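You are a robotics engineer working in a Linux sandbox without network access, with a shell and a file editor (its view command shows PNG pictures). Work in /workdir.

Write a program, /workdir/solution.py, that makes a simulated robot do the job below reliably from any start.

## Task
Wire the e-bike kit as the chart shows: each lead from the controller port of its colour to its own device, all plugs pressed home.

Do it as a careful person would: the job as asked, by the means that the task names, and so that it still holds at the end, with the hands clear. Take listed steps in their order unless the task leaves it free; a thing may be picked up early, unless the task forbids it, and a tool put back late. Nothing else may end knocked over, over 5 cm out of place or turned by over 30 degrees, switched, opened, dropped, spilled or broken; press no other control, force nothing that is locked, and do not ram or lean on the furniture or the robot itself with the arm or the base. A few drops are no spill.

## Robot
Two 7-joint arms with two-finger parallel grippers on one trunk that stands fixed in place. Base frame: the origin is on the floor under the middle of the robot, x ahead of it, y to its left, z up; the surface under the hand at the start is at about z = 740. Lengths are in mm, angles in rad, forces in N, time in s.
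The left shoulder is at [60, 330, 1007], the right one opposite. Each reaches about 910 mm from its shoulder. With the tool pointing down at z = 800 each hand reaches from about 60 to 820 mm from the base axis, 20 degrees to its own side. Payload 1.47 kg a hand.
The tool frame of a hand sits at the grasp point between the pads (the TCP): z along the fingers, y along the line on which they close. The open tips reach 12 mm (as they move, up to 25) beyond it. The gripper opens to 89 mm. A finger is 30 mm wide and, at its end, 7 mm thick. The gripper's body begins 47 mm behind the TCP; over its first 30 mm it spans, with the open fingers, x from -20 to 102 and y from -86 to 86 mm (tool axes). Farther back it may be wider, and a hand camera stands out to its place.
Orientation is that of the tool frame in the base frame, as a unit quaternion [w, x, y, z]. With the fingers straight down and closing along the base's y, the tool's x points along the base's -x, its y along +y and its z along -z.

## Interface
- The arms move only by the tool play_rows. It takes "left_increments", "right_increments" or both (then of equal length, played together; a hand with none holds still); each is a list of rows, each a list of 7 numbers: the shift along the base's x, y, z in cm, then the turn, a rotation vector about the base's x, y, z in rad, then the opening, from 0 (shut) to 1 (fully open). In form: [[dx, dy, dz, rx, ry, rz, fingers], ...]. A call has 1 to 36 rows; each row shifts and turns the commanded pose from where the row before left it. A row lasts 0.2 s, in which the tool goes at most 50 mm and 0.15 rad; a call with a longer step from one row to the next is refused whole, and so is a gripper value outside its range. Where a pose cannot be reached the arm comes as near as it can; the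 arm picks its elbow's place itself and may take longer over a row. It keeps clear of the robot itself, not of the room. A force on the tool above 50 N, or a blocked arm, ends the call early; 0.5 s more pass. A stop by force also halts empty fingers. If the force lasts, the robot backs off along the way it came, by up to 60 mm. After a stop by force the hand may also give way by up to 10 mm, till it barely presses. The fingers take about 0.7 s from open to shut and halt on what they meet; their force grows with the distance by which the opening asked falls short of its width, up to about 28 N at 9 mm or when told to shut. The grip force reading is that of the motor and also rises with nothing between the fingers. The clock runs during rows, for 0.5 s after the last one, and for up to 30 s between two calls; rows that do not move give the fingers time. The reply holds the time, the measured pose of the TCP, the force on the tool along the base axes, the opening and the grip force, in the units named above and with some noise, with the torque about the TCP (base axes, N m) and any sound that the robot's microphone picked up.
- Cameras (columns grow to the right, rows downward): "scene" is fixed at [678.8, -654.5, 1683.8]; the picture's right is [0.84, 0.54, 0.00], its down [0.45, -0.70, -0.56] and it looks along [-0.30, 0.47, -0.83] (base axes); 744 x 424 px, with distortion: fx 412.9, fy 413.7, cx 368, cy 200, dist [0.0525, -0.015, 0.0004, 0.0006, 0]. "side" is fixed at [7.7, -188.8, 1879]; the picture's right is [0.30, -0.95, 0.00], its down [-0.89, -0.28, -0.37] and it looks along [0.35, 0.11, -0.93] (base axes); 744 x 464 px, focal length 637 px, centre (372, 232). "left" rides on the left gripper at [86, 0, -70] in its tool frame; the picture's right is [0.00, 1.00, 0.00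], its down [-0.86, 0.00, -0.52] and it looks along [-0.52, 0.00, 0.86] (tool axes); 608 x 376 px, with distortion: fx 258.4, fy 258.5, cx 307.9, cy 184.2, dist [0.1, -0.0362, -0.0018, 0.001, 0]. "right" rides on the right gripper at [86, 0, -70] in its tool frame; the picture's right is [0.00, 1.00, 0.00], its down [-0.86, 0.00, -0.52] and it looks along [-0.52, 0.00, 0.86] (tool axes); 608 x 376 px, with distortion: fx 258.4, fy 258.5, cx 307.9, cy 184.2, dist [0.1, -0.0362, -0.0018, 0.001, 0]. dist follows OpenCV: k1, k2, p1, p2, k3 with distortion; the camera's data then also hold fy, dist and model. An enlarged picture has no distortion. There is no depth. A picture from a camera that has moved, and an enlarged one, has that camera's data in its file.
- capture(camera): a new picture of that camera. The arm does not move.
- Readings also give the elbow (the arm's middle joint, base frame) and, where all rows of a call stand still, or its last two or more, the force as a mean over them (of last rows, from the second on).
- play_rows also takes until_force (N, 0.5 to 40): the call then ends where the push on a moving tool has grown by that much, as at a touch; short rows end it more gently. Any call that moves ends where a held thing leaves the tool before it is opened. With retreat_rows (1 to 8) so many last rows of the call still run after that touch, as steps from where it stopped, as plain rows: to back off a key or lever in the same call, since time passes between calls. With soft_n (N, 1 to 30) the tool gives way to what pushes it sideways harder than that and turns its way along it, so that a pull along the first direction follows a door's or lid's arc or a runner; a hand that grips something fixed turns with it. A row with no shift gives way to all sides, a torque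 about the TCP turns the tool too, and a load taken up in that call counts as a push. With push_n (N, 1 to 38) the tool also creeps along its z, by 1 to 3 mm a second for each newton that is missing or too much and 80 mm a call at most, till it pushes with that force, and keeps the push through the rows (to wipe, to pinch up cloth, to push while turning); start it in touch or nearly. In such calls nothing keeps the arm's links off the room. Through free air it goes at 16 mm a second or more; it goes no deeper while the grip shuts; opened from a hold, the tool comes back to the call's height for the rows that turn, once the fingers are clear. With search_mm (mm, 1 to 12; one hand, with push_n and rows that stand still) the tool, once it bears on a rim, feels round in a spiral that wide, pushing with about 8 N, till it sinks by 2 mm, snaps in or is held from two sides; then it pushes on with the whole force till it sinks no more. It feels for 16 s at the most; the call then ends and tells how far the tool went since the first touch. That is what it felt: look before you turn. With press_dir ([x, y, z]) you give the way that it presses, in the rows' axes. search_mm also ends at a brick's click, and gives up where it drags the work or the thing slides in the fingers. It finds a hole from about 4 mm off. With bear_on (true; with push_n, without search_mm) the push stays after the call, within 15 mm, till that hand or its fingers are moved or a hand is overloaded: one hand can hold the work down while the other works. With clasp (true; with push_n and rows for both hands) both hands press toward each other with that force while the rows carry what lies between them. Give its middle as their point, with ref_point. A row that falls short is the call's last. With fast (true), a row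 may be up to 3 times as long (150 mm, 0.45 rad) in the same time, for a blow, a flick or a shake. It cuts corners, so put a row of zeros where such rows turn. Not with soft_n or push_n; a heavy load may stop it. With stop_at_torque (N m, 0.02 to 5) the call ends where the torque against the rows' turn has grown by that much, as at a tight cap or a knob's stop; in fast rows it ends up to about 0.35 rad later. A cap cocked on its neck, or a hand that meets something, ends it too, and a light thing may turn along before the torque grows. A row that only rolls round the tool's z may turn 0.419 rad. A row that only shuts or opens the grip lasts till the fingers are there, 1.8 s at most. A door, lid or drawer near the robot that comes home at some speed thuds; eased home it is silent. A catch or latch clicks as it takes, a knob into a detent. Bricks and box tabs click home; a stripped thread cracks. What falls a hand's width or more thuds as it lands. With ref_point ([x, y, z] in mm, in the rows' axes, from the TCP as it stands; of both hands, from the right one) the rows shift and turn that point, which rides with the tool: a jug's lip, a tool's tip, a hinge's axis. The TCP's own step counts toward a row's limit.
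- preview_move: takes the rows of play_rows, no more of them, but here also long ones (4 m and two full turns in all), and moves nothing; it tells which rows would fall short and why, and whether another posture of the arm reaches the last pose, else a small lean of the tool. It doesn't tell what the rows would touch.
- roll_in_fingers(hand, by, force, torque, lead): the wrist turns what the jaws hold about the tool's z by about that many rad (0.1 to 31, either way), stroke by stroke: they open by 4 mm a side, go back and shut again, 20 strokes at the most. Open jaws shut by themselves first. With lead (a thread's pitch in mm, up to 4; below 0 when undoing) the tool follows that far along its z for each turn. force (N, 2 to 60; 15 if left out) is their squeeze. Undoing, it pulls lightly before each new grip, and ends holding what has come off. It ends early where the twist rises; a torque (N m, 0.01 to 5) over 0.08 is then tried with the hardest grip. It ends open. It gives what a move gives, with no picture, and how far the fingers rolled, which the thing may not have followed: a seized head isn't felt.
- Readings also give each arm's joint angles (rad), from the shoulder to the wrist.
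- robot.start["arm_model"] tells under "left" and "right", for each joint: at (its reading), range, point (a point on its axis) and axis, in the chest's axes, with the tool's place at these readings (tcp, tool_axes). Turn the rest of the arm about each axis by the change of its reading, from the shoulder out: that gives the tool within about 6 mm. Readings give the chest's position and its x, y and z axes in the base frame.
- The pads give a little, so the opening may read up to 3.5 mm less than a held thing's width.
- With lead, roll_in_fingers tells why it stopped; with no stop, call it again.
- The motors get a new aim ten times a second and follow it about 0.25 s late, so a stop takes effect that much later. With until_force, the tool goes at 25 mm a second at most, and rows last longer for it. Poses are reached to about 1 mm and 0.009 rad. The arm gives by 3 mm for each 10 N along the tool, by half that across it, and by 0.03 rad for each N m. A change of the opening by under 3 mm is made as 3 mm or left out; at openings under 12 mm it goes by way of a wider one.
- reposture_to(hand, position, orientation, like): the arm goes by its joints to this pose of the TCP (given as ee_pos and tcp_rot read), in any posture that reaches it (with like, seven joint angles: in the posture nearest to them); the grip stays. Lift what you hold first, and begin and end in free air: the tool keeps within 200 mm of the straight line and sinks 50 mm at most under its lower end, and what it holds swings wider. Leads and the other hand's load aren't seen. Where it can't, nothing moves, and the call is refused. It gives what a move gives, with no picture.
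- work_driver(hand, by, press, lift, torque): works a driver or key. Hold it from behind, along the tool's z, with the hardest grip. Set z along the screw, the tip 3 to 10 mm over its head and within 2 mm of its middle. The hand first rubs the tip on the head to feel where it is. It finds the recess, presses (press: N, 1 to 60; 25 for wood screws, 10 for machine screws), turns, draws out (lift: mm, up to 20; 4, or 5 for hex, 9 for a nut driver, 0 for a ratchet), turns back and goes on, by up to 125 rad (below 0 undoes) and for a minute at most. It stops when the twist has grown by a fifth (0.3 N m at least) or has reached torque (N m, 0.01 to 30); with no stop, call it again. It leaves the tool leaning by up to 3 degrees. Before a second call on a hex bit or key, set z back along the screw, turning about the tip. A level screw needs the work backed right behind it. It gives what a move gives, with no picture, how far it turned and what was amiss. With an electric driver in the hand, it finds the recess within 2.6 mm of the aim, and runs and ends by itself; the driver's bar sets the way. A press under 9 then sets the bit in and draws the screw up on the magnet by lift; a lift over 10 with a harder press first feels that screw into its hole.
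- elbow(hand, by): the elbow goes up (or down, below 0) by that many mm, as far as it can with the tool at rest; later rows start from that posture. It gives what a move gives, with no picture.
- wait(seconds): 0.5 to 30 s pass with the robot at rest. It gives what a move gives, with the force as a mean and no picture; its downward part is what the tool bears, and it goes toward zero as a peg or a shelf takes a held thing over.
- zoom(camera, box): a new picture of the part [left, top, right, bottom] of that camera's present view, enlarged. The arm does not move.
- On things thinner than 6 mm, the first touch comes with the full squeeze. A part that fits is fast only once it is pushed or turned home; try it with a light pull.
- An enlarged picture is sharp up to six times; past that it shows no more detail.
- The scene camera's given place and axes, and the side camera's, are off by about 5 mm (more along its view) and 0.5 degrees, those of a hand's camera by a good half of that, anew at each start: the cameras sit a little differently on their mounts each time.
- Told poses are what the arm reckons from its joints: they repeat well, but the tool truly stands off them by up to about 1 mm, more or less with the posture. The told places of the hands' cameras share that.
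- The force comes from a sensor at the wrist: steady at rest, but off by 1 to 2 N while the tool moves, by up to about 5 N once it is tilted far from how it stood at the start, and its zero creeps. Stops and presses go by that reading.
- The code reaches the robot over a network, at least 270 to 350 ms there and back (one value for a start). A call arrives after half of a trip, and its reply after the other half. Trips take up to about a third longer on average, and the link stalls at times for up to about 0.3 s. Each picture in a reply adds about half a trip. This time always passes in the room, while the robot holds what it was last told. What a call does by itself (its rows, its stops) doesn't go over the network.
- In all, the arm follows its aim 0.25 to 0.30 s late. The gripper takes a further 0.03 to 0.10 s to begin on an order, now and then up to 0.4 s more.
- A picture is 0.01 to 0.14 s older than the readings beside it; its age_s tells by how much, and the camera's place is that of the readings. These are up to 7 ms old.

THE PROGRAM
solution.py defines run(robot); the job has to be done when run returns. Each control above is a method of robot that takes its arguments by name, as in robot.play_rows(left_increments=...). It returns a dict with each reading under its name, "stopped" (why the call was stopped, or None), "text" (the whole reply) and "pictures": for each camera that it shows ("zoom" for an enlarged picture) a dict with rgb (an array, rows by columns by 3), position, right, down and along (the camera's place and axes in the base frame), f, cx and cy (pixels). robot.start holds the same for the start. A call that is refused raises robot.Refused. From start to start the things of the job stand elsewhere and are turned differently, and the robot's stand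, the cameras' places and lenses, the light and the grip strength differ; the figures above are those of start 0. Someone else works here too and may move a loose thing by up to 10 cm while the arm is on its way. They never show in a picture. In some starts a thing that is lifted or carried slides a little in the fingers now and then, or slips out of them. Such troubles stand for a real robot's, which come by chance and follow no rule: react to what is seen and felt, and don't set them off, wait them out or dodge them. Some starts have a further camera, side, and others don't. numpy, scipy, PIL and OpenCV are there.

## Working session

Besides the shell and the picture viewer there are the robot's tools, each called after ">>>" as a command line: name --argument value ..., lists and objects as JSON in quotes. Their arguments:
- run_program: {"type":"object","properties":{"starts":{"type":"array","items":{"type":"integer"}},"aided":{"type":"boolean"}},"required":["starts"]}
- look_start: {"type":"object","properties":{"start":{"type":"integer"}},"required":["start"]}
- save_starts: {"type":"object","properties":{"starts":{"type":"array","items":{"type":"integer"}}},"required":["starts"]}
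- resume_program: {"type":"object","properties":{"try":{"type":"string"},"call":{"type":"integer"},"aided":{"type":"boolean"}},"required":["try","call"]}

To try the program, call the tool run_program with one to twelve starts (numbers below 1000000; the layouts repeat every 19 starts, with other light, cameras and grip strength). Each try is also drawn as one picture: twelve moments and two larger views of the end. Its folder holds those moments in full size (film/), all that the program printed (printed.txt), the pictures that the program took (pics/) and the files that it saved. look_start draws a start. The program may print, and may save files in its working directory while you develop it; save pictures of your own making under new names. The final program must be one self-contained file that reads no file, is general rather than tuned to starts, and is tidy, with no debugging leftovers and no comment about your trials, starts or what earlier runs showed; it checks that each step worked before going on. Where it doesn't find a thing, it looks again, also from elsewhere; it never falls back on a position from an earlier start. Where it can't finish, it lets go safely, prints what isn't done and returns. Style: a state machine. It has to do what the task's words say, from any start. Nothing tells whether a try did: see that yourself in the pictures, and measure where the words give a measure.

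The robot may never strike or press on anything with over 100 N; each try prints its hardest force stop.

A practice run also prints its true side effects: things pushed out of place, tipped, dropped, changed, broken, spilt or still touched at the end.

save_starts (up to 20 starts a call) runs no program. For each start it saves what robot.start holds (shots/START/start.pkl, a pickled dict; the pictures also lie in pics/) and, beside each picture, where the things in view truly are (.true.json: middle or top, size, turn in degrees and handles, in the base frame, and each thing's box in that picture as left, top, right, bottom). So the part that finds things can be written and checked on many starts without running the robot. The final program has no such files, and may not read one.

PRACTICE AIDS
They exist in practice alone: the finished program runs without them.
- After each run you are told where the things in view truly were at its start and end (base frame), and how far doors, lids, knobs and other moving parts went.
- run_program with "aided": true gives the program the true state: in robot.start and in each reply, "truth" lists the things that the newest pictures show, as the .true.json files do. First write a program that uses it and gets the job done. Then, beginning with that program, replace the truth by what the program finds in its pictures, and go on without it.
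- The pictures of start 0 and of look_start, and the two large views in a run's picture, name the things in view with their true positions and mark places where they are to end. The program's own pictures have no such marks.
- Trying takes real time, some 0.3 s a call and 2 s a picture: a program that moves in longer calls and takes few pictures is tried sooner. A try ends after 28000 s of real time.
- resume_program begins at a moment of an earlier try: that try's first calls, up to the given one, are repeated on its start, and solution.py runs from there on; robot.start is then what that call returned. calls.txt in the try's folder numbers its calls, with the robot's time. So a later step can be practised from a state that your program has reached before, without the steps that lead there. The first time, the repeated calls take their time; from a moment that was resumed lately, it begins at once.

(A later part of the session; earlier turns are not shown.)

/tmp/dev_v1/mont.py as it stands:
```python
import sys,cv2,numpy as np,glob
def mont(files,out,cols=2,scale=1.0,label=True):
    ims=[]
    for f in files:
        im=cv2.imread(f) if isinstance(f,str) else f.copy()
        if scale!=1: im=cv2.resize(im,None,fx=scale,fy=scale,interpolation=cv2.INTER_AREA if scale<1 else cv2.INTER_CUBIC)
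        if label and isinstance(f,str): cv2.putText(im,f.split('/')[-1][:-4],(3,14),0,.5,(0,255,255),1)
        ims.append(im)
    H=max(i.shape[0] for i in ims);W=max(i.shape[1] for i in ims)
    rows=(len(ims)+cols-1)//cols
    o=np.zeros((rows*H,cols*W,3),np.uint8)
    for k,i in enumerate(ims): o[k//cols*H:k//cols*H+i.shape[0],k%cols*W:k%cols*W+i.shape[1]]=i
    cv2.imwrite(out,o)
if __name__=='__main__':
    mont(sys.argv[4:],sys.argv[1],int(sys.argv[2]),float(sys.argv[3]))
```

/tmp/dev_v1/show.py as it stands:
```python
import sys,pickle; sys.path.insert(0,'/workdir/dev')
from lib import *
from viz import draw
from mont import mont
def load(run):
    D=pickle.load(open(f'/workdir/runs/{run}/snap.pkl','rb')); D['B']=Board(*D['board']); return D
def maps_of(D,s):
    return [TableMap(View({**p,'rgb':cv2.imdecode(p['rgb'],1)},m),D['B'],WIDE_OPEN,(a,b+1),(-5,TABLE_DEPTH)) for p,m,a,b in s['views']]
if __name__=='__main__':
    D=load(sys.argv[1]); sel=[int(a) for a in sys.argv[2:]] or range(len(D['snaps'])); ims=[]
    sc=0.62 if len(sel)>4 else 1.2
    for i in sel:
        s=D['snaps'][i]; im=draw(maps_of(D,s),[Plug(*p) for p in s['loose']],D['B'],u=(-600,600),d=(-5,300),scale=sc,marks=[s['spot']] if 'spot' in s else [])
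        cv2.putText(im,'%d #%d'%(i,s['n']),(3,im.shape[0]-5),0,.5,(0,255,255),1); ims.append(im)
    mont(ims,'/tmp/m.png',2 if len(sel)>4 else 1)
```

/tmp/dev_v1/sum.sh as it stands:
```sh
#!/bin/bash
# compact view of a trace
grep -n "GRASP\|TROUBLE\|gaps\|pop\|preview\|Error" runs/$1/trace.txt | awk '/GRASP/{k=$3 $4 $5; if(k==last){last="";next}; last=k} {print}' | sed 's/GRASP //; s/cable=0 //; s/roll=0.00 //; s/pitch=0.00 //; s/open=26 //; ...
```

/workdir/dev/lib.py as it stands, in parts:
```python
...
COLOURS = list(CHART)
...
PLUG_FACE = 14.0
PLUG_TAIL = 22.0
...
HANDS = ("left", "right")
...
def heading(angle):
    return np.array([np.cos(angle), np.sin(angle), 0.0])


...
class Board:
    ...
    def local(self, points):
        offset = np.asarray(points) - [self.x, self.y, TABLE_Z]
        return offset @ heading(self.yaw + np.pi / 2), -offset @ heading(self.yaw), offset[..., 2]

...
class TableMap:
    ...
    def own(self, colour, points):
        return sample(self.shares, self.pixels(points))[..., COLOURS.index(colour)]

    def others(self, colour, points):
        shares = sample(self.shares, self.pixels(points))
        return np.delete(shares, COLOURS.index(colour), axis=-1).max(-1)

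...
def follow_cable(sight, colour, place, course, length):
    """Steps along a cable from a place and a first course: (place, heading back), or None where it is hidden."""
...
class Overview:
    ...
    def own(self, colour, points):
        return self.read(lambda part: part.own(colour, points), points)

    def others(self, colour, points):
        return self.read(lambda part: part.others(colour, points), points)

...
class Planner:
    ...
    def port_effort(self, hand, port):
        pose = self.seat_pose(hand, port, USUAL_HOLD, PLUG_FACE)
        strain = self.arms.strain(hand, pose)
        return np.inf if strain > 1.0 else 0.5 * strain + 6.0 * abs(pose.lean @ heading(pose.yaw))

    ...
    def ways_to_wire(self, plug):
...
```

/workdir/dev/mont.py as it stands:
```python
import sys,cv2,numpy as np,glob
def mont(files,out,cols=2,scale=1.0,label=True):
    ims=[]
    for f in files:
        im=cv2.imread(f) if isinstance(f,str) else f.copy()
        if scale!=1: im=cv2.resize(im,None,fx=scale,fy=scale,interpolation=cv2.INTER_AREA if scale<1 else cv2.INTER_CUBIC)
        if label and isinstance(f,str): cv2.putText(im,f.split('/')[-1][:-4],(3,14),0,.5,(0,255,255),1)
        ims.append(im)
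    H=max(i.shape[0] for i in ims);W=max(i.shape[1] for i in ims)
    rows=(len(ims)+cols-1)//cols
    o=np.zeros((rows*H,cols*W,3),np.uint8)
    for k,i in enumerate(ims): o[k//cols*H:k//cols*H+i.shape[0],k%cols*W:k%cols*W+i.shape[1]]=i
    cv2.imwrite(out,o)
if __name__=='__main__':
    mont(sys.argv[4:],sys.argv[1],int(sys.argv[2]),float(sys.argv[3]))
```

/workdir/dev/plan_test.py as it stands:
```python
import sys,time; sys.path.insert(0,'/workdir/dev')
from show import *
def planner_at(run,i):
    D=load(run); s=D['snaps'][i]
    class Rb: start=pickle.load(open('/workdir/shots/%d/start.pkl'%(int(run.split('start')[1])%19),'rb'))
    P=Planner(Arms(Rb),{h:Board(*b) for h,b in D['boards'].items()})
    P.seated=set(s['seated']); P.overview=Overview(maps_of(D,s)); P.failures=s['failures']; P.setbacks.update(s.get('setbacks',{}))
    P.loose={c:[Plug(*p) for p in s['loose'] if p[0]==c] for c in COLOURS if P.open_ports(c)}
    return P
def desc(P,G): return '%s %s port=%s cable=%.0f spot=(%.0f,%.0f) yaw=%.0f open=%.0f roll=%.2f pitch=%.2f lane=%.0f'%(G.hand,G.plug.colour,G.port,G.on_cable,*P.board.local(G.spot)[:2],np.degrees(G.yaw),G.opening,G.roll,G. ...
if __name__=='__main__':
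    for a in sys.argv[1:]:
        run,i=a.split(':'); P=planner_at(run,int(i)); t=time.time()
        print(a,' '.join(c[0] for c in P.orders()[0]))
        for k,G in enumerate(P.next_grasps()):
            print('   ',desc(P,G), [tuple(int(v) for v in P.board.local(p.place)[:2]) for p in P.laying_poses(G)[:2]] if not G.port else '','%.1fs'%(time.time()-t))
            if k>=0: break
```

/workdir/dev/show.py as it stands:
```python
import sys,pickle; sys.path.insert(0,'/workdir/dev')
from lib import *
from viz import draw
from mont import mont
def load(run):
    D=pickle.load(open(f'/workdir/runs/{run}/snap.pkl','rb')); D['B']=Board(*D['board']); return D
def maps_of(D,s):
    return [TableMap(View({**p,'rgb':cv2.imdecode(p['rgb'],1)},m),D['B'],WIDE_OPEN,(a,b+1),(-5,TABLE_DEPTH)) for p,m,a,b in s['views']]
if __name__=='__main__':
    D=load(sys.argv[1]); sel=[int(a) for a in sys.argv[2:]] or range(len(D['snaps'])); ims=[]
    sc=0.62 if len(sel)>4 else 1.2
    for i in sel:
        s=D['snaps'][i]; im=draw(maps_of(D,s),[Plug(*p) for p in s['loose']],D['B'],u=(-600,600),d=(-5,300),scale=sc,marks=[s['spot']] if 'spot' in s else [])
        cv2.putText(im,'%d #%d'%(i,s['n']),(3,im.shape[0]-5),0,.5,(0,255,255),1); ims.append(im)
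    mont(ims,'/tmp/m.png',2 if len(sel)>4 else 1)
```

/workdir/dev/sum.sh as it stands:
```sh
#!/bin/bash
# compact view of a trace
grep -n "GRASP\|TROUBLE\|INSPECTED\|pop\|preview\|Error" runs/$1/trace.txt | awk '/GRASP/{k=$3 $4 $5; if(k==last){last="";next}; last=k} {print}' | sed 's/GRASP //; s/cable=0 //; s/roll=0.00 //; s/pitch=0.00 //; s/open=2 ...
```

```bash
cd /workdir; for s in 6 7; do echo "--- $s"; bash dev/sum.sh 018_start$s 135; done
```

```text
--- 6
28: left yellow port=None spot=(138,136) yaw=-107 like=0.95
56: left white port=white spot=(61,44) yaw=-86 open=20 roll=0.15 lane=220 like=0.95
97: left white port=headlamp spot=(339,137) yaw=61 pitch=-0.08 like=0.86
139: left green port=display spot=(-95,90) yaw=103 lane=140 like=0.97
181: left green port=green spot=(5,155) yaw=-77 open=21 like=0.97
191: TROUBLE take -> LET_GO 
204: left green port=green spot=(5,155) yaw=-77 open=21 like=0.97
246: right orange port=orange spot=(-98,129) yaw=93 lane=140 like=0.98
289: right orange port=horn spot=(-293,155) yaw=-90 open=21 like=0.97
331: right blue port=pedal sensor spot=(-423,63) yaw=-84 open=21 roll=0.08 lane=140 like=0.99
373: right blue port=blue spot=(-112,176) yaw=130 like=0.96
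415: left yellow port=None spot=(79,216) yaw=-115 like=0.96
443: left yellow port=None spot=(80,216) yaw=-117 like=0.95
471: left yellow port=None spot=(79,216) yaw=-117 like=0.95
499: left yellow port=None spot=(78,216) yaw=-116 like=0.96
527: left yellow port=None spot=(78,216) yaw=-117 like=0.95
554: right purple port=purple spot=(-82,240) yaw=89 lane=140 like=0.94
597: right purple port=tail lamp spot=(-287,244) yaw=-114 like=0.97
638: left yellow port=None spot=(78,216) yaw=-117 like=0.96
666: left yellow port=None spot=(78,217) yaw=-117 like=0.95
694: left yellow port=None spot=(77,216) yaw=-117 like=0.95
722: left yellow port=None spot=(77,217) yaw=-116 like=0.96
750: left yellow port=None spot=(77,216) yaw=-116 like=0.96
778: left yellow port=None spot=(77,216) yaw=-116 like=0.96
806: left red port=red spot=(7,181) yaw=-88 lane=140 like=0.99
849: left red port=battery spot=(373,213) yaw=101 pitch=-0.16 like=0.98
889: TROUBLE choose -> LOOK 
907: TROUBLE choose -> LOOK 
925: TROUBLE choose -> INSPECT 
935: INSPECTED -> FINISH 12 r:-0.5/0.97 w:0.4/0.97 g:-0.3/0.99 r:-1.3/0.97 p:-1.1/0.99 g:-1.4/0.99 o:-0.5/0.97 b:-1.2/0.98 w:-2.5/0.85 
--- 7
26: left red port=None spot=(187,185) yaw=-106 like=0.99
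54: left white port=white spot=(69,100) yaw=-92 lane=140 like=0.93
96: left white port=headlamp spot=(378,133) yaw=89 open=20 roll=-0.15 pitch=-0.08 like=0.93
110: TROUBLE carry -> LET_GO 
123: left white port=headlamp spot=(234,104) yaw=42 open=21 pitch=-0.08 like=0.94
165: left red port=red spot=(206,192) yaw=-121 lane=140 like=0.97
207: left red port=battery spot=(400,126) yaw=79 pitch=-0.16 like=0.99
248: right green port=green spot=(-414,62) yaw=-93 open=21 roll=0.08 lane=140 like=0.99
290: right blue port=blue spot=(-37,228) yaw=98 lane=140 like=0.97
332: right blue port=pedal sensor spot=(-369,201) yaw=-93 like=0.99
374: right purple port=purple spot=(-201,129) yaw=114 lane=180 like=0.96
471: TROUBLE push -> LAY_DOWN 
487: right purple port=None cable=208 spot=(-176,151) yaw=-82 open=20 like=0.95
491: TROUBLE aim -> LET_GO 
502: left purple port=None cable=40 spot=(-64,129) yaw=275 open=20 like=0.96
531: right orange port=orange spot=(-13,103) yaw=84 lane=100 like=0.98
572: right purple port=None cable=166 spot=(-187,133) yaw=-22 open=20 like=0.97
600: right orange port=None spot=(-285,63) yaw=-65 open=20 roll=0.15 like=0.96
628: right purple port=None cable=52 spot=(-227,142) yaw=142 open=20 like=0.94
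656: right yellow port=throttle spot=(35,147) yaw=-97 lane=140 like=0.98
696: right yellow port=yellow spot=(-47,184) yaw=95 like=0.97
736: left purple port=purple spot=(-47,238) yaw=7 lane=140 like=0.94
819: TROUBLE push -> LAY_DOWN 
844: right orange port=horn spot=(-282,157) yaw=-140 open=21 like=0.95
892: left purple port=purple spot=(24,115) yaw=58 lane=140 like=0.97
942: right purple port=tail lamp spot=(-273,184) yaw=-105 like=0.98
989: TROUBLE choose -> LOOK 
1007: TROUBLE choose -> LOOK 
1025: TROUBLE choose -> INSPECT 
1034: INSPECTED -> FINISH 13 r:-0.8/0.97 w:-0.1/0.97 r:-0.7/0.98 b:-0.7/0.98 p:-0.9/0.98 o:0.1/0.95 g:-1.3/0.54 y:-0.1/0.90 w:-0.9/0.78
```

```bash
cd /workdir && sed -n 405,443p runs/018_start6/trace.txt | cut -c1-150; python3 dev/show.py 018_start6 0 1 9 10 14 23
```

```text
     #298 t616 r n1 uf=None -> (-107,19,56.5) F[-0.1, -0.5, 0.5] w25.8 j7 0.96  
     #299 t618 r n3 uf=None -> (-107,20,150.1) F[-0.5, -0.1, 0.4] w25.8 j7 0.85  
== LOOK #299
     #300 t620 r n7 uf=None -> (-281,99,311.7) F[-0.5, 0.0, 0.1] w88.4 j7 0.62  
     #301 capture right
     #302 t623 r n7 uf=None -> (-510,204,260.4) F[0.0, -0.2, 0.5] w88.7 j7 0.20  
     #303 t626 l n8 uf=None -> (280,98,312.8) F[-0.2, 0.3, -0.1] w88.7 j7 0.64  
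     #304 capture left
   loose r(360,214)/97/0.98 r(1,181)/-88/0.99 p(-437,257)/-95/0.98 p(-76,240)/90/0.95 y(403,69)/62/0.97 y(73,218)/-115/0.96
== CHOOSE #304
   GRASP left yellow port=None cable=0 spot=(79,216,7.0) yaw=-115 open=26 roll=0.00 pitch=0.00 lane=85 like=0.96
== AIM #305
     #306 t632 l n17 uf=None -> (79,215,148.8) F[-0.1, 0.4, 0.1] w26.5 j7 -0.65  
     #307 zoom left
   GRASP left yellow port=None cable=0 spot=(79,215,7.0) yaw=-113 open=26 roll=0.00 pitch=0.00 lane=85 like=0.98
== TAKE #307
     #308 t633 l n1 uf=None -> (78,216,150.2) F[-0.3, 0.1, 0.1] w26.5 j7 -0.62  
     #309 t638 l n3 uf=6.0 -> (79,215,43.8) F[0.2, 0.3, 0.1] w26.5 j7 -0.55  
     #310 t640 l n4 uf=3.0 -> (78,215,32.1) F[-0.4, 0.1, 0.3] w26.5 j7 -0.52  
     #311 t643 l n11 uf=3.0 -> (78,215,25.1) F[-0.1, 0.2, 0.1] w26.5 j7 -0.50  STOP stopped in row 9 (left hand): the force on the tool changed by as 
     #312 t644 l n1 uf=None -> (78,215,25.2) F[-0.2, 0.1, 0.0] w26.5 j7 -0.50  
     #313 t645 l n1 uf=None -> (78,215,26.2) F[0.0, 0.1, 0.2] w13.9 j7 -0.51  
   held [ 5.5  0.  19.2]
== LAY_DOWN #313
     #315 t650 l n4 uf=5.0 -> (79,215,87.8) F[-0.1, 0.2, -0.2] w13.9 j7 -0.62  
     #316 t654 l n16 uf=4.0 -> (79,215,26.6) F[-0.1, -0.1, 0.3] w13.9 j7 -0.53  
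== LET_GO #316
     #317 t655 l n1 uf=None -> (79,215,26.7) F[-0.1, 0.2, 0.1] w25.8 j7 -0.53  
     #318 t656 l n3 uf=None -> (79,215,149.9) F[-0.2, -0.1, 1.0] w25.8 j7 -0.65  
== LOOK #318
     #319 t661 l n17 uf=None -> (281,99,312.7) F[-0.3, -0.2, 0.0] w88.7 j7 0.61  
     #320 capture left
     #321 t664 l n8 uf=None -> (570,205,260.2) F[-0.2, 0.0, 0.1] w88.7 j7 0.14  
     #322 t666 r n7 uf=None -> (-280,98,312.9) F[-0.6, -0.5, 0.7] w88.4 j7 0.62  
     #323 capture right
   loose r(360,214)/97/0.98 r(1,181)/-88/0.99 p(-437,257)/-96/0.98 p(-79,242)/87/0.97 y(397,72)/63/0.97 y(74,218)/-117/0.95
== CHOOSE #323
     #324 t670 r n7 uf=None -> (-511,205,259.5) F[-0.3, -0.8, 0.1] w88.7 j7 0.20  
   GRASP left yellow port=None cable=0 spot=(80,216,7.0) yaw=-117 open=26 roll=0.00 pitch=0.00 lane=85 like=0.95
```

View /tmp/m.png

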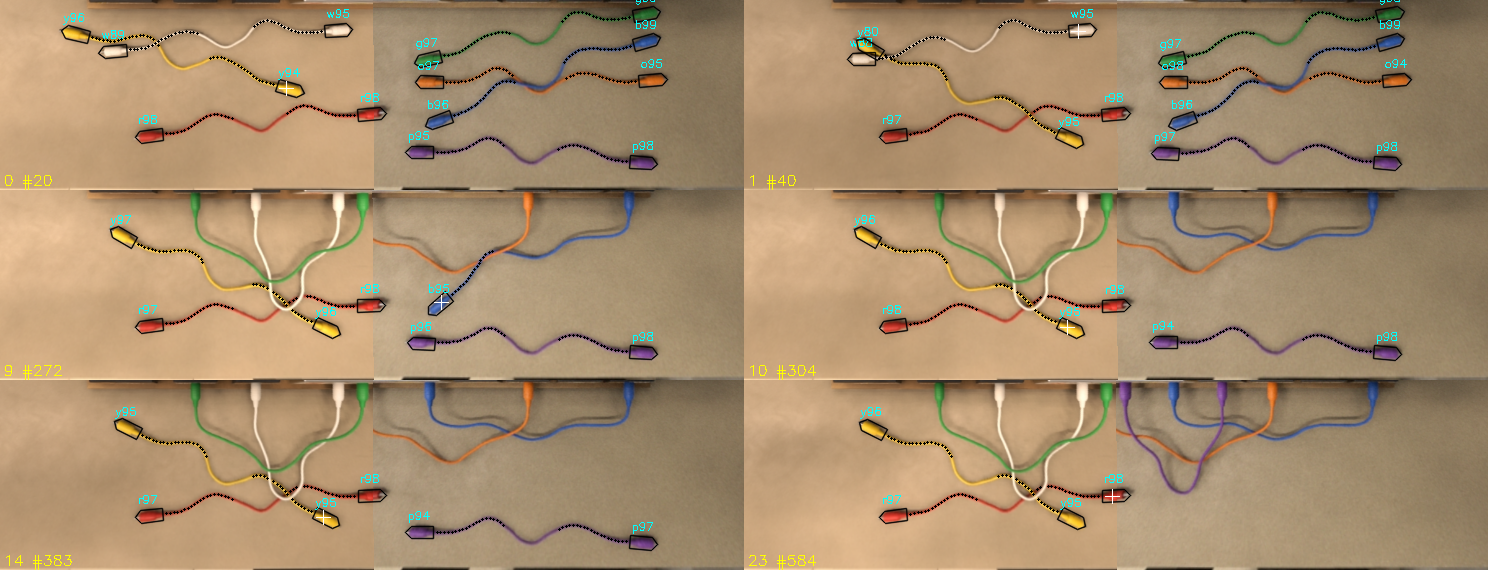

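```bash
cd /workdir && python3 - <<'E'
import sys; sys.path.insert(0,'dev')
from plan_test import *
P=planner_at('018_start6',10)
for plug in P.loose['yellow']:
    print(P.board.local(plug.place),np.degrees(plug.yaw))
    for c,G in sorted(P.ways_to_wire(plug),key=first)[:2]: print('  ',round(c,1),desc(P,G))
    print('  reach',{(h,p):round(P.port_effort(h,p),2) for h in HANDS for p in ('yellow','throttle')})
E
sed -n 100,112p runs/018_start7/trace.txt | cut -c1-150; python3 dev/show.py 018_start7 0 2 3 6 7 9 10 12 14 17 19 22
```

```text
(np.float64(402.4523820578999), np.float64(68.24374557239862), array(7.)) 61.60089848342363
   9.9 left yellow port=yellow cable=0 spot=(397,71) yaw=62 open=21 roll=0.00 pitch=0.00 lane=140
   9.9 left yellow port=yellow cable=0 spot=(397,71) yaw=62 open=21 roll=-0.08 pitch=0.00 lane=140
  reach {('left', 'yellow'): np.float64(0.14), ('left', 'throttle'): inf, ('right', 'yellow'): np.float64(0.0), ('right', 'throttle'): np.float64(0.0)}
(np.float64(72.64978974917429), np.float64(218.1235450090107), array(7.)) -115.00727277077432
   10.4 left yellow port=yellow cable=0 spot=(78,216) yaw=-115 open=26 roll=0.00 pitch=0.00 lane=140
   10.5 left yellow port=yellow cable=0 spot=(78,216) yaw=-115 open=21 roll=0.00 pitch=0.00 lane=140
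  reach {('left', 'yellow'): np.float64(0.14), ('left', 'throttle'): inf, ('right', 'yellow'): np.float64(0.0), ('right', 'throttle'): np.float64(0.0)}
   GRASP left white port=headlamp cable=0 spot=(377,132,7.0) yaw=89 open=20 roll=-0.15 pitch=-0.08 lane=85 like=0.98
== TAKE #73
     #74 t174 l n1 uf=None -> (375,135,150.0) F[0.1, -0.1, 0.5] w20.5 j7 1.67  
     #75 t179 l n3 uf=6.0 -> (375,135,47.3) F[0.7, -0.2, 0.5] w20.5 j7 1.65  
     #76 t181 l n4 uf=3.0 -> (375,135,34.7) F[0.4, 0.0, 1.7] w20.5 j7 1.60  STOP stopped in row 4 (left hand): the force on the tool changed by as muc
     #77 t182 l n1 uf=None -> (375,135,34.7) F[0.4, -0.3, 1.3] w20.5 j7 1.60  
     #78 t183 l n1 uf=None -> (375,135,35.9) F[0.3, -0.2, 0.4] w12.5 j7 1.61  
   held [ 6.  -0.  29.5]
== CARRY #78
     #79 t194 l n19 uf=6.0 -> (195,85,90.2) F[0.5, -0.1, 0.5] w0.0 j7 0.34  STOP stopped in row 17 (left hand): the held thing left the tool; the comm
   TROUBLE carry -> LET_GO 
== LET_GO #79
     #80 t196 l n1 uf=None -> (195,85,90.2) F[0.5, 0.0, 0.7] w22.0 j7 0.34  
```

View /tmp/m.png

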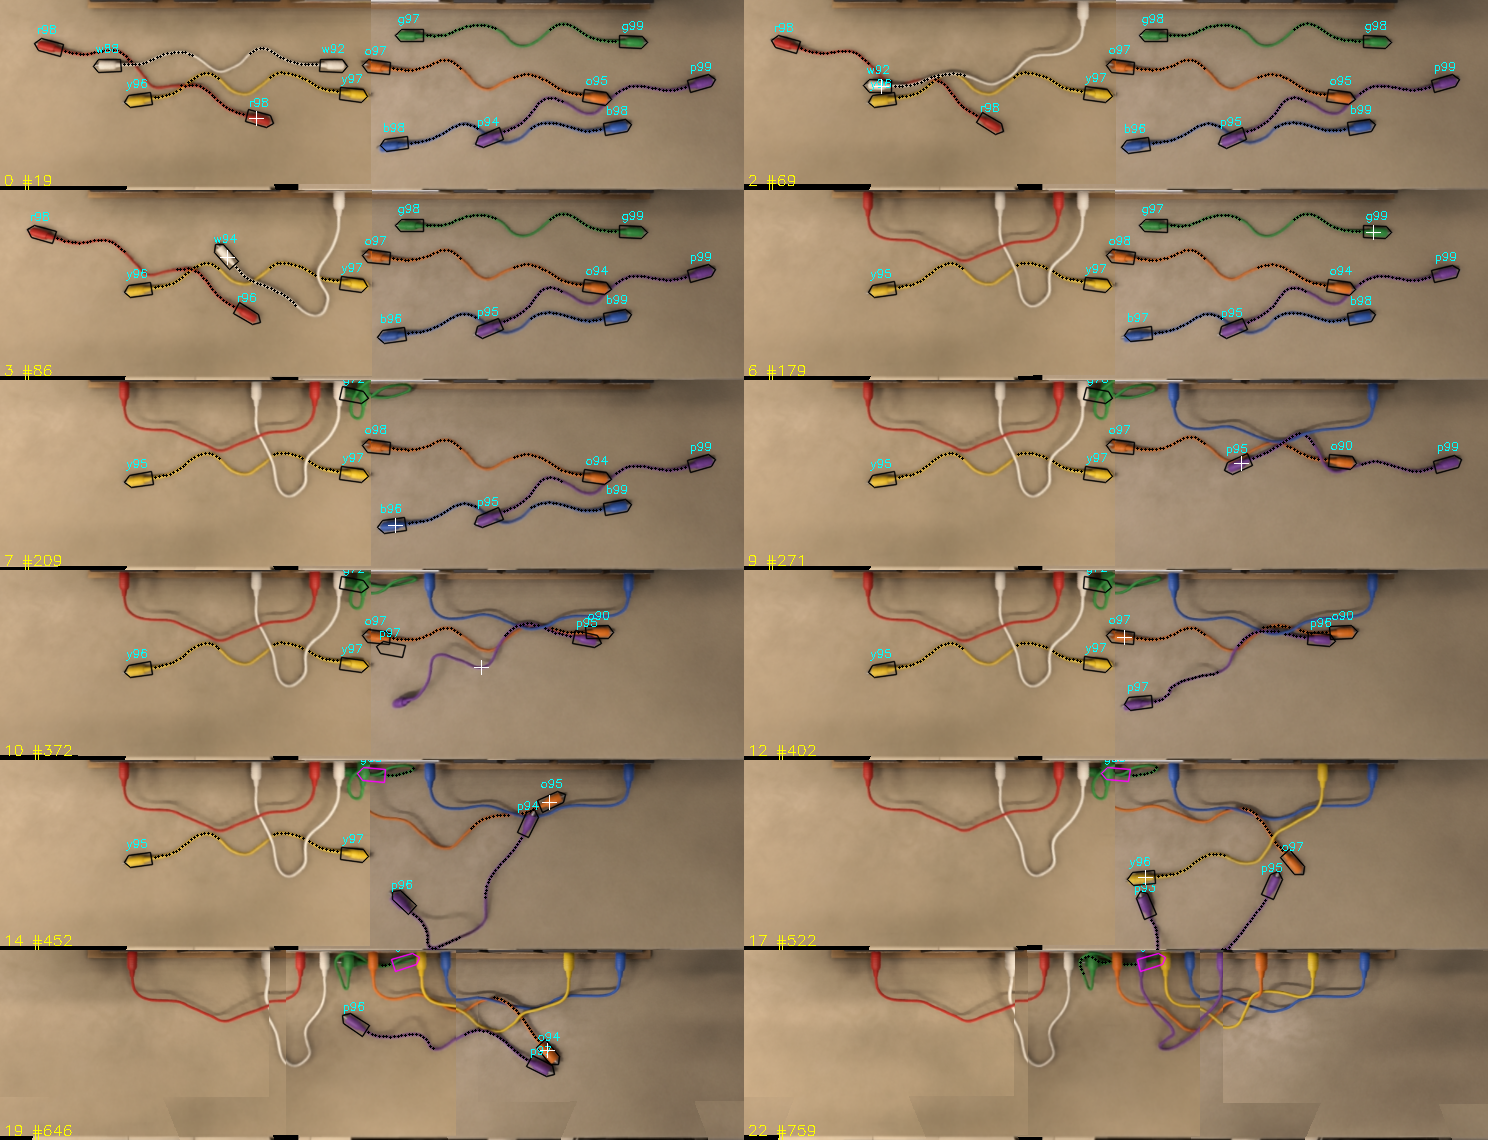

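```bash
cd /workdir && for s in 8 12; do echo "--- $s"; bash dev/sum.sh 018_start$s 120; done; python3 dev/show.py 018_start8 0 1 2 3 4 5 6 7 8 9 12 15
```

```text
--- 8
29: left red port=None spot=(170,185) yaw=-107 like=0.99
64: right green port=None spot=(-112,56) yaw=87 open=21 roll=-0.08 like=0.99
91: left yellow port=None spot=(111,141) yaw=-89 like=0.93
118: right yellow port=throttle spot=(50,166) yaw=-93 lane=180 like=0.97
161: right green port=None spot=(-359,94) yaw=-76 like=0.99
189: right yellow port=yellow spot=(-59,208) yaw=106 open=21 like=0.92
239: right orange port=horn spot=(-415,139) yaw=-70 lane=140 like=0.97
289: right orange port=orange spot=(-85,263) yaw=106 like=0.97
332: right blue port=pedal sensor spot=(-335,229) yaw=-131 lane=140 like=0.99
383: right blue port=blue spot=(-74,135) yaw=111 like=0.99
426: right green port=None cable=130 spot=(-166,66) yaw=80 open=20 like=0.97
436: TROUBLE take -> LET_GO 
449: right green port=None cable=112 spot=(-149,56) yaw=54 open=20 pitch=-0.30 like=0.97
459: TROUBLE take -> LET_GO 
472: right green port=None cable=184 spot=(-200,101) yaw=43 open=20 pitch=-0.30 like=0.96
483: TROUBLE take -> LET_GO 
496: right green port=None cable=52 spot=(-90,68) yaw=120 open=20 like=0.96
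500: TROUBLE aim -> LET_GO 
511: left red port=red spot=(177,223) yaw=-129 lane=140 like=0.98
553: left red port=battery spot=(397,146) yaw=81 pitch=-0.16 like=0.99
593: right purple port=None spot=(-465,204) yaw=-97 like=0.99
621: right purple port=None spot=(-469,192) yaw=-113 like=0.99
649: right purple port=None spot=(-472,191) yaw=-114 like=0.99
677: right purple port=None spot=(-473,190) yaw=-114 like=0.99
705: right purple port=None spot=(-472,190) yaw=-114 like=0.99
733: right purple port=None spot=(-473,190) yaw=-114 like=0.99
761: right green port=display spot=(-348,191) yaw=-138 lane=220 like=0.98
776: TROUBLE carry -> LAY_DOWN 
791: left green port=display spot=(16,231) yaw=74 lane=220 like=0.82
795: TROUBLE aim -> LET_GO (24,227)/75/0.53 (24,227,7.0)/-109/0.37 (5,230,7.0)/83/0.25 (4,230,7.0)/-95/0.35
811: TROUBLE aim -> LET_GO (24,227)/75/0.54 (24,227,7.0)/-109/0.37 (5,230,7.0)/83/0.26 (3,230,7.0)/-93/0.35
830: right purple port=None cable=172 spot=(-242,134) yaw=30 open=20 like=0.97
857: left green port=display spot=(29,242) yaw=-151 lane=220 like=0.86
861: TROUBLE aim -> LET_GO (31,243)/22/0.48 (32,241,7.0)/-158/0.35 (21,260,7.0)/32/0.10 (23,258,7.0)/-148/0.40
877: TROUBLE aim -> LET_GO (30,245)/22/0.52 (30,245,7.0)/-160/0.37
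888: right purple port=purple spot=(-277,173) yaw=42 lane=140 like=0.97
931: right purple port=tail lamp spot=(-300,228) yaw=-108 like=0.98
973: TROUBLE choose -> LOOK 
991: TROUBLE choose -> LOOK 
1009: TROUBLE choose -> INSPECT 
1018: INSPECTED -> FINISH 10 r:-0.5/0.97 p:-0.4/0.93 r:0.4/0.97 y:0.8/0.90 b:0.4/0.99 o:0.9/0.91 o:1.3/0.93 p:-0.1/0.98 
--- 12
29: left white port=white spot=(114,64) yaw=-86 open=21 roll=0.08 lane=140 like=0.94
70: left white port=headlamp spot=(366,131) yaw=80 pitch=-0.08 like=0.85
112: left red port=battery spot=(511,174) yaw=81 pitch=-0.16 lane=140 like=0.96
154: left red port=red spot=(149,243) yaw=-108 like=0.97
196: left green port=display spot=(-46,76) yaw=98 lane=220 like=0.97
239: left orange port=None cable=40 spot=(111,91) yaw=217 open=20 like=0.97
268: left orange port=None spot=(118,112) yaw=39 open=21 like=0.97
296: left green port=None spot=(28,187) yaw=-78 open=21 like=0.97
306: TROUBLE take -> LET_GO 
319: left green port=None spot=(28,187) yaw=-79 open=21 like=0.97
329: TROUBLE take -> LET_GO 
342: left green port=None cable=70 spot=(92,187) yaw=-92 open=20 like=0.98
353: TROUBLE take -> LET_GO 
366: left green port=None spot=(28,188) yaw=-83 open=21 like=0.98
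376: TROUBLE take -> LET_GO 
389: left green port=None cable=64 spot=(85,188) yaw=-128 open=20 like=0.97
400: TROUBLE take -> LET_GO 
413: left green port=None spot=(27,188) yaw=-85 open=21 like=0.97
423: TROUBLE take -> LET_GO 
435: right blue port=blue spot=(-40,120) yaw=79 open=21 lane=140 like=0.97
477: right blue port=pedal sensor spot=(-386,204) yaw=-87 like=0.99
519: right orange port=orange spot=(238,164) yaw=96 lane=140 like=0.98
562: right orange port=horn spot=(-100,176) yaw=-85 open=21 like=0.98
605: right yellow port=throttle spot=(350,156) yaw=116 open=20 roll=-0.15 lane=140 like=0.97
647: right yellow port=yellow spot=(-73,163) yaw=126 like=0.97
690: right purple port=None cable=40 spot=(-19,139) yaw=84 open=20 like=0.78
718: right purple port=purple spot=(24,259) yaw=82 lane=140 like=0.96
760: right purple port=tail lamp spot=(-303,219) yaw=-105 like=0.97
796: TROUBLE push -> LAY_DOWN 
812: right purple port=tail lamp spot=(-325,141) yaw=-90 like=0.98
848: TROUBLE push -> LAY_DOWN 
864: right green port=green spot=(-10,170) yaw=-103 like=0.98
906: right purple port=tail lamp spot=(-325,141) yaw=-90 like=0.99
942: TROUBLE push -> LAY_DOWN 
958: right purple port=tail lamp spot=(-325,141) yaw=-89 like=0.98
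993: TROUBLE push -> LAY_DOWN 
1008: TROUBLE choose -> LOOK 
1026: TROUBLE choose -> LOOK 
1044: TROUBLE choose -> INSPECT 
1053: INSPECTED -> FINISH 13 r:-2.0/0.96 g:-2.0/0.98 w:-1.0/0.97 w:-2.4/0.86 y:-0.8/0.92 g:-1.7/0.98 r:-1.5/0.97 p:-1.5/
```

View /tmp/m.png

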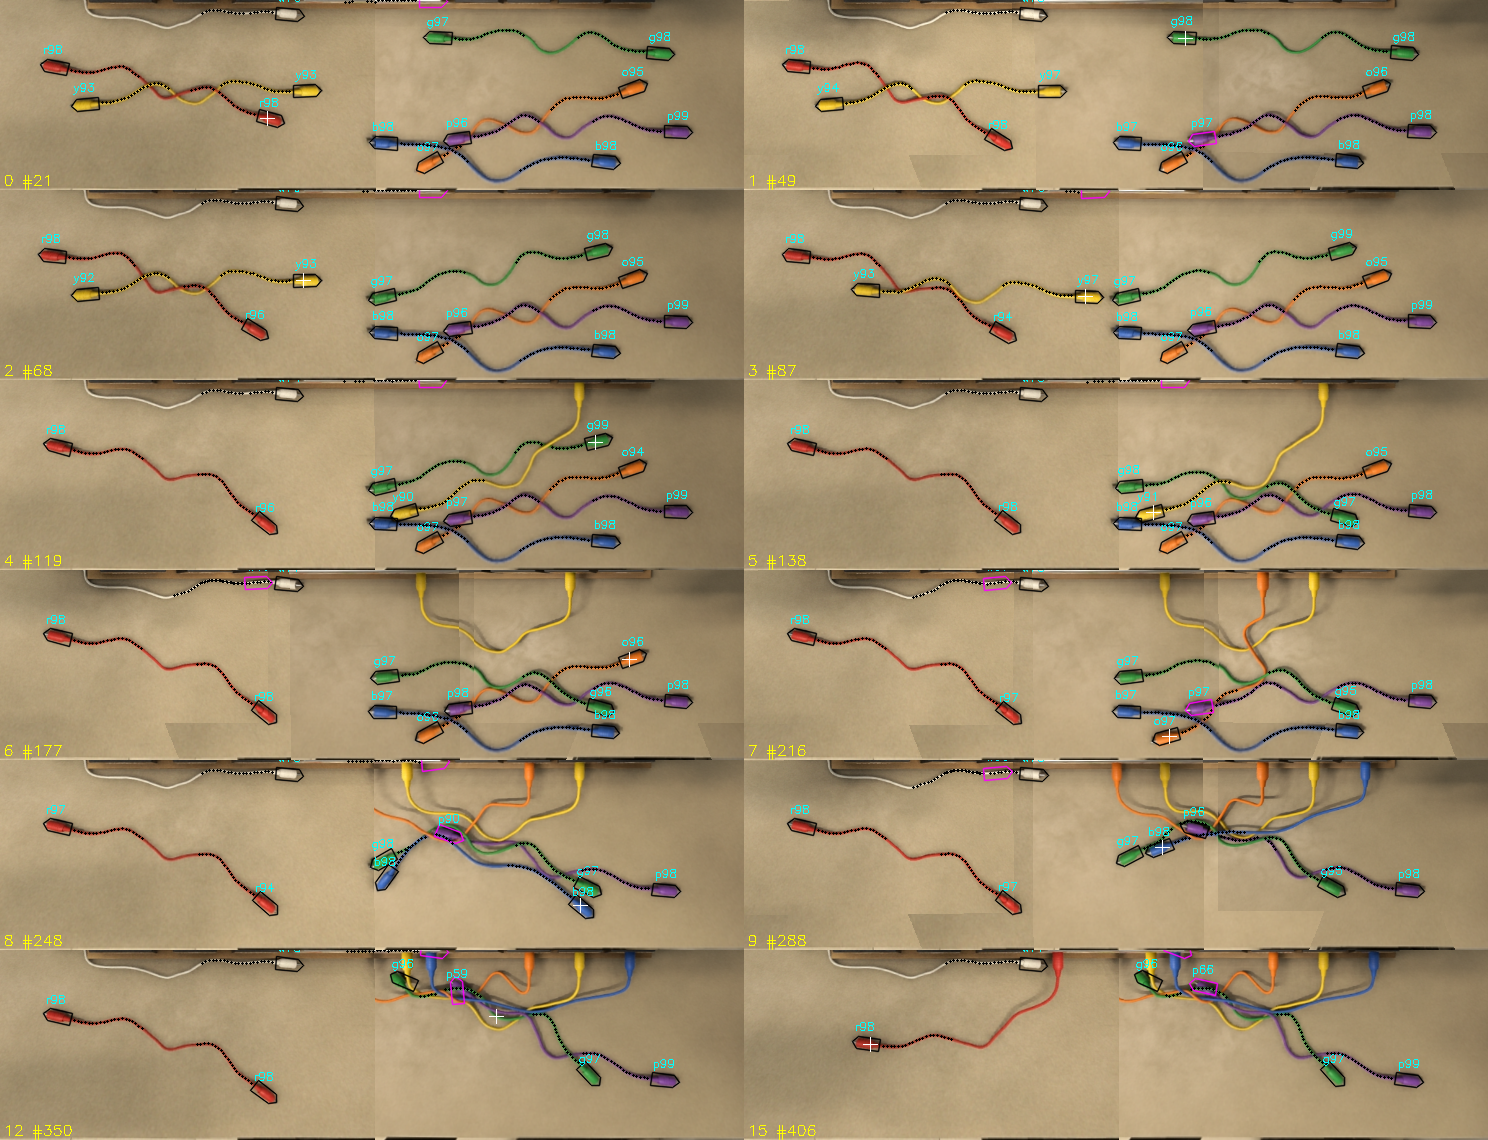

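```bash
cd /workdir && sed -n '296,306p;760,796p' runs/018_start12/trace.txt | cut -c1-125; python3 dev/show.py 018_start12 0 2 4 5 6 7 13 15 17 19 21 24
```

```text
   GRASP left green port=None cable=0 spot=(28,187,7.0) yaw=-78 open=21 roll=0.00 pitch=0.00 lane=85 like=0.97
== AIM #219
     #220 t477 l n15 uf=None -> (29,187,149.2) F[0.0, 0.3, 0.1] w20.9 j7 -0.59  
     #221 zoom left
   GRASP left green port=None cable=0 spot=(28,187,7.0) yaw=-80 open=21 roll=0.00 pitch=0.00 lane=85 like=0.98
== TAKE #221
     #222 t479 l n1 uf=None -> (29,187,150.5) F[0.1, 0.2, 0.0] w20.9 j7 -0.60  
     #223 t485 l n3 uf=6.0 -> (28,187,44.2) F[-0.1, 0.0, 0.6] w20.9 j7 -0.61  
     #224 t486 l n4 uf=3.0 -> (27,186,39.3) F[-0.2, 0.0, 0.6] w20.9 j7 -0.61  STOP stopped in row 4 (left hand): the force on
     #225 t488 l n1 uf=None -> (28,187,40.5) F[0.0, -0.1, 0.2] w20.9 j7 -0.61  
   TROUBLE take -> LET_GO 
   GRASP right purple port=tail lamp cable=0 spot=(-303,219,7.0) yaw=-105 open=26 roll=0.00 pitch=0.00 lane=85 like=0.97
== AIM #550
     #551 t1154 r n16 uf=None -> (-304,219,148.6) F[0.5, -0.2, 0.3] w25.6 j7 0.94  
     #552 zoom right
   GRASP right purple port=tail lamp cable=0 spot=(-302,219,7.0) yaw=-105 open=26 roll=0.00 pitch=0.00 lane=85 like=0.99
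== TAKE #552
     #553 t1155 r n1 uf=None -> (-302,219,149.8) F[0.3, 0.0, -0.1] w25.6 j7 0.93  
     #554 t1160 r n3 uf=6.0 -> (-302,219,44.2) F[0.3, 0.1, 0.3] w25.6 j7 0.83  
     #555 t1162 r n4 uf=3.0 -> (-302,219,31.8) F[0.1, -0.2, 0.1] w25.6 j7 0.81  
     #556 t1165 r n11 uf=3.0 -> (-302,219,25.1) F[0.4, -0.1, 0.5] w25.6 j7 0.81  STOP stopped in row 10 (right hand): the for
     #557 t1166 r n1 uf=None -> (-302,219,26.1) F[0.2, -0.3, 0.9] w25.6 j7 0.81  
     #558 t1167 r n1 uf=None -> (-302,219,26.1) F[0.1, -0.2, 0.5] w14.0 j7 0.81  
   held [ 6.4  0.  19.1]
== CARRY #558
     #559 t1181 r n21 uf=6.0 -> (-179,38,54.9) F[0.3, -0.2, 0.1] w14.4 j7 -0.44  
== PUSH #559
     #560 t1182 r n1 uf=8.0 -> (-179,37,54.8) F[-0.1, -0.1, -0.1] w14.4 j7 -0.45  
     #561 t1183 r n1 uf=None -> (-179,33,55.0) F[-0.2, 0.1, 0.3] w14.4 j7 -0.45  
     #562 t1184 r n1 uf=None -> (-179,31,55.0) F[-0.1, 0.0, 0.1] w14.4 j7 -0.45  
     #563 t1185 r n1 uf=None -> (-180,30,54.6) F[-2.2, -1.0, 0.0] w14.4 j7 -0.45  
     #564 t1186 r n1 uf=None -> (-180,29,54.5) F[-3.5, -0.3, -0.2] w14.4 j7 -0.45  
     #565 t1187 r n1 uf=None -> (-180,28,54.5) F[-5.7, -0.9, -0.7] w14.4 j7 -0.44  
     #566 t1188 r n1 uf=None -> (-180,27,54.7) F[-6.9, -0.4, -0.6] w14.4 j7 -0.44  
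     #567 t1189 r n1 uf=None -> (-180,26,54.7) F[-10.7, 0.0, 1.0] w14.0 j7 -0.44  
     #568 t1190 r n1 uf=None -> (-180,25,54.9) F[-13.8, -0.4, 0.8] w14.0 j7 -0.43  
     #569 t1191 r n1 uf=None -> (-180,25,55.0) F[-16.3, 0.0, 1.9] w14.0 j7 -0.43  
     #570 t1192 r n1 uf=None -> (-180,23,55.0) F[-17.7, -0.3, 1.6] w14.0 j7 -0.43  
     #571 t1193 r n1 uf=None -> (-180,23,55.1) F[-20.5, 0.3, 0.9] w14.0 j7 -0.43  
     #572 t1194 r n1 uf=None -> (-180,21,55.7) F[-21.5, 0.4, 0.8] w14.0 j7 -0.43  
     #573 t1195 r n1 uf=None -> (-180,20,56.1) F[-22.5, -0.4, 0.7] w14.0 j7 -0.43  
     #574 t1196 r n1 uf=None -> (-180,18,56.2) F[-23.6, -0.3, 0.3] w14.0 j7 -0.42  
     #575 t1197 r n1 uf=None -> (-180,17,56.3) F[-25.2, -0.3, -0.2] w14.0 j7 -0.42  
     #576 t1198 r n1 uf=None -> (-180,17,56.4) F[-30.2, -0.1, 1.8] w14.0 j7 -0.42  
     #577 t1200 r n1 uf=None -> (-180,18,55.6) F[-3.6, -1.0, 0.5] w14.0 j7 -0.44  
     #578 t1201 r n4 uf=None -> (-179,36,56.4) F[0.4, -0.3, 0.4] w14.0 j7 -0.45  
   PUSHED LAY_DOWN calls 19 grip 28.2
   TROUBLE push -> LAY_DOWN 
```

View /tmp/m.png

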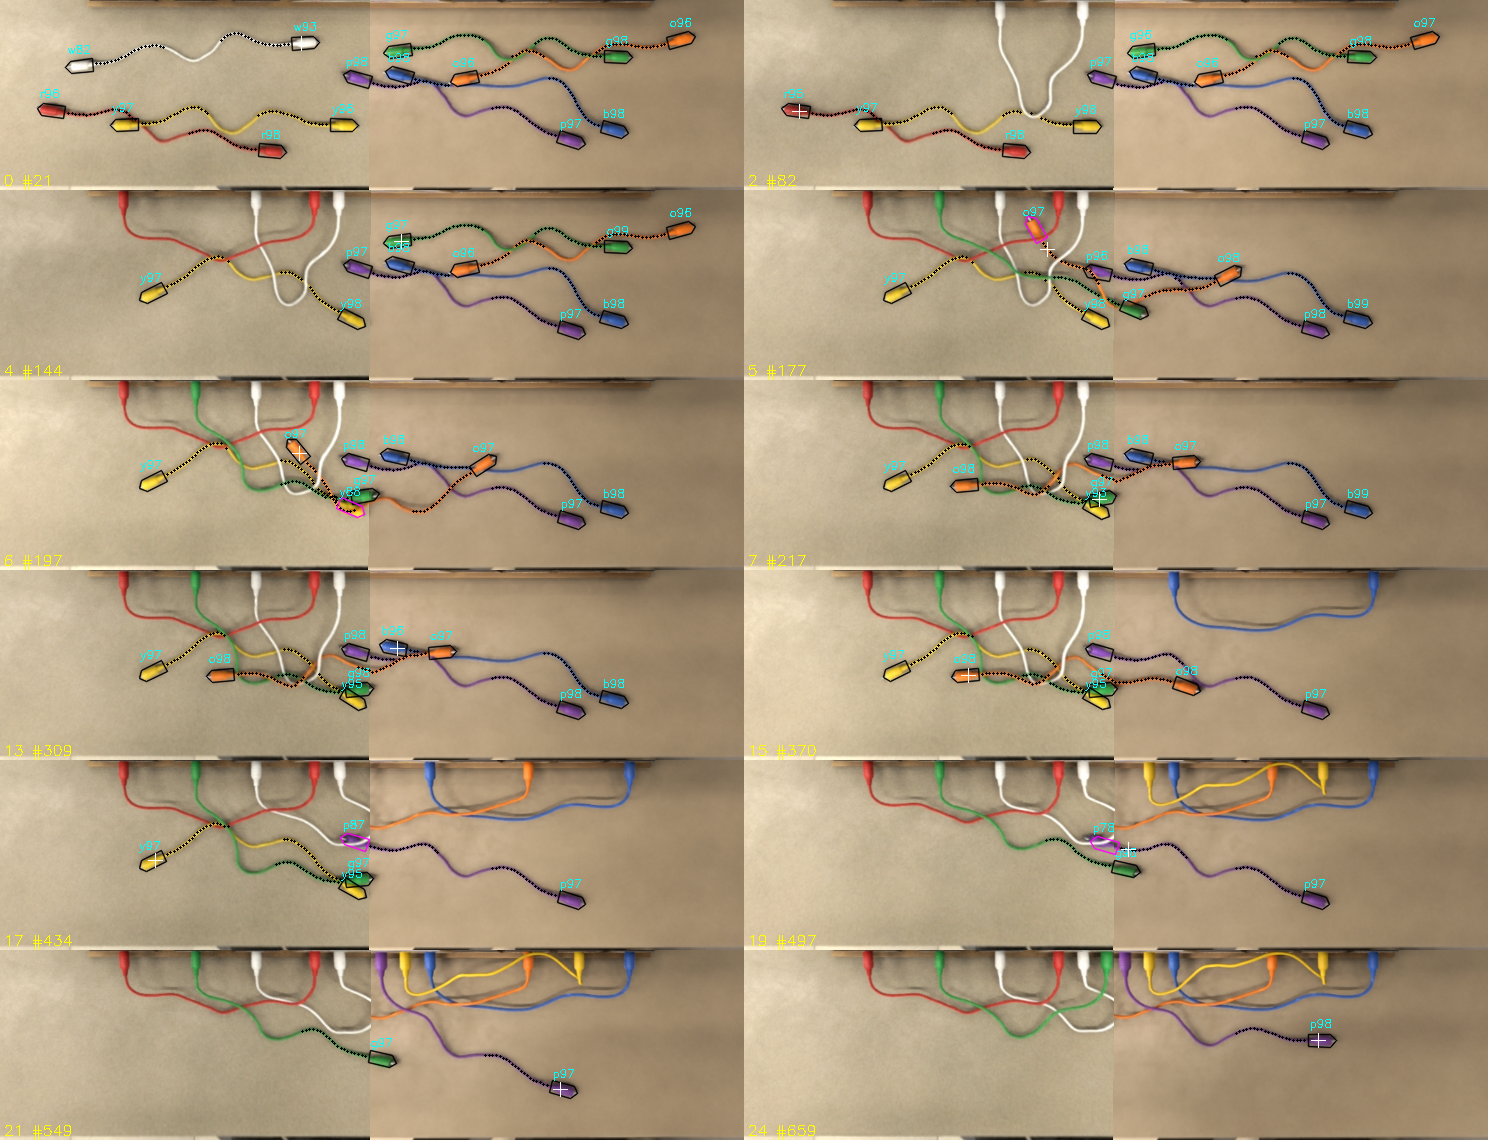

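```bash
cd /workdir && cp -r dev /tmp/dev_v2
cat > /tmp/lay.py <<'E'
import sys; sys.path.insert(0,'/workdir/dev')
from plan_test import *
def hidden(O,plug):
    tail=plug.place-PLUG_TAIL*heading(plug.yaw)
    trail=[tail]+[s[0] for s in follow_cable(O,plug.colour,tail,plug.yaw+np.pi,165.) if s]
    line=np.concatenate([np.linspace(a,b,round(np.linalg.norm(b-a)),endpoint=False) for a,b in zip(trail,trail[1:])])
    return np.array([O.own(c,line).sum() for c in COLOURS])
import glob,os
for r in sorted(glob.glob('/workdir/runs/018_*'),key=lambda s:int(s.split('start')[1])):
    run=os.path.basename(r); P=planner_at(run,0)
    H=np.array([sum(hidden(P.overview,p) for p in P.loose[c]) for c in COLOURS])
    print(run,' '.join('%s<%s %.0f/%.0f'%(COLOURS[i][0],COLOURS[j][0],H[i,j],H[j,i]) for i in range(7) for j in range(7) if i!=j and H[i,j]>max(2,H[j,i])))
E
python3 /tmp/lay.py
```

```text
018_start3 w<b 46/0 p<b 5/0
018_start4 w<y 6/5 w<b 37/0 o<y 4/0
018_start5 w<b 46/0 p<b 4/0 y<w 4/0
018_start6 w<b 51/0 o<p 2/0 o<b 3/0 y<w 3/0
018_start7 r<w 4/0 w<b 44/0 y<o 6/0 b<p 14/0
018_start8 r<o 11/2 r<y 4/1 w<b 38/0 o<p 3/0 y<o 11/0
018_start10 w<b 43/0 o<r 2/0 o<p 4/0
018_start11 w<b 42/0 b<y 6/0
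018_start12 r<o 11/0 r<y 5/0 w<b 39/0 g<y 3/0 o<g 5/4 o<y 4/0
018_start14 w<b 43/0 o<g 7/0 o<y 6/0
018_start15 w<b 44/0 o<g 7/0 o<y 4/0
018_start16 w<b 41/0 g<o 9/0 g<y 5/0 b<p 13/0
```

```bash
cd /workdir && cat > /tmp/lay.py <<'E'
import sys; sys.path.insert(0,'/workdir/dev')
from plan_test import *
def course(O,plug):
    tail=plug.place-PLUG_TAIL*heading(plug.yaw)
    trail=[plug.place+PLUG_FACE*heading(plug.yaw),tail]+[s[0] for s in follow_cable(O,plug.colour,tail,plug.yaw+np.pi,175.) if s]
    return np.concatenate([np.linspace(a,b,round(np.linalg.norm(b-a)),endpoint=False) for a,b in zip(trail,trail[1:])])
import glob,os
for r in sorted(glob.glob('/workdir/runs/018_*'),key=lambda s:int(s.split('start')[1])):
    run=os.path.basename(r); P=planner_at(run,0); O=P.overview
    C={c:np.concatenate([course(O,p) for p in P.loose[c]]) for c in COLOURS}
    out=[]
    for a in COLOURS:
        for b in COLOURS:
            if a<b:
                D=np.linalg.norm(C[a][:,None]-C[b],axis=-1); pts=np.concatenate([C[a][D.min(1)<2],C[b][D.min(0)<2]])
                if len(pts): 
                    x,y=O.own(a,pts).mean(),O.own(b,pts).mean()
                    out.append('%s<%s %.2f/%.2f(%d)'%((a[0],b[0],x,y,len(pts)) if x<y else (b[0],a[0],y,x,len(pts))))
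    print(run,' '.join(out))
E
python3 /tmp/lay.py
```

```text
018_start3 p<b 0.00/0.63(10)
018_start4 w<y 0.36/0.38(26)
018_start5 y<w 0.00/0.92(8) o<g 0.00/0.52(10) p<b 0.00/0.71(8)
018_start6 y<w 0.00/0.89(8) o<b 0.00/0.51(12)
018_start7 r<w 0.00/0.84(10) y<r 0.00/0.56(9) b<p 0.00/0.78(10)
018_start8 r<y 0.22/0.26(26) o<p 0.00/0.49(8) o<b 0.00/0.35(10)
018_start10 o<b 0.00/0.15(16)
018_start11 b<y 0.00/0.75(11)
018_start12 r<y 0.00/0.82(9) o<g 0.23/0.39(29)
018_start14 o<g 0.00/0.56(28)
018_start15 o<g 0.00/0.72(28)
018_start16 g<o 0.00/0.79(21) b<p 0.00/0.68(24)
```

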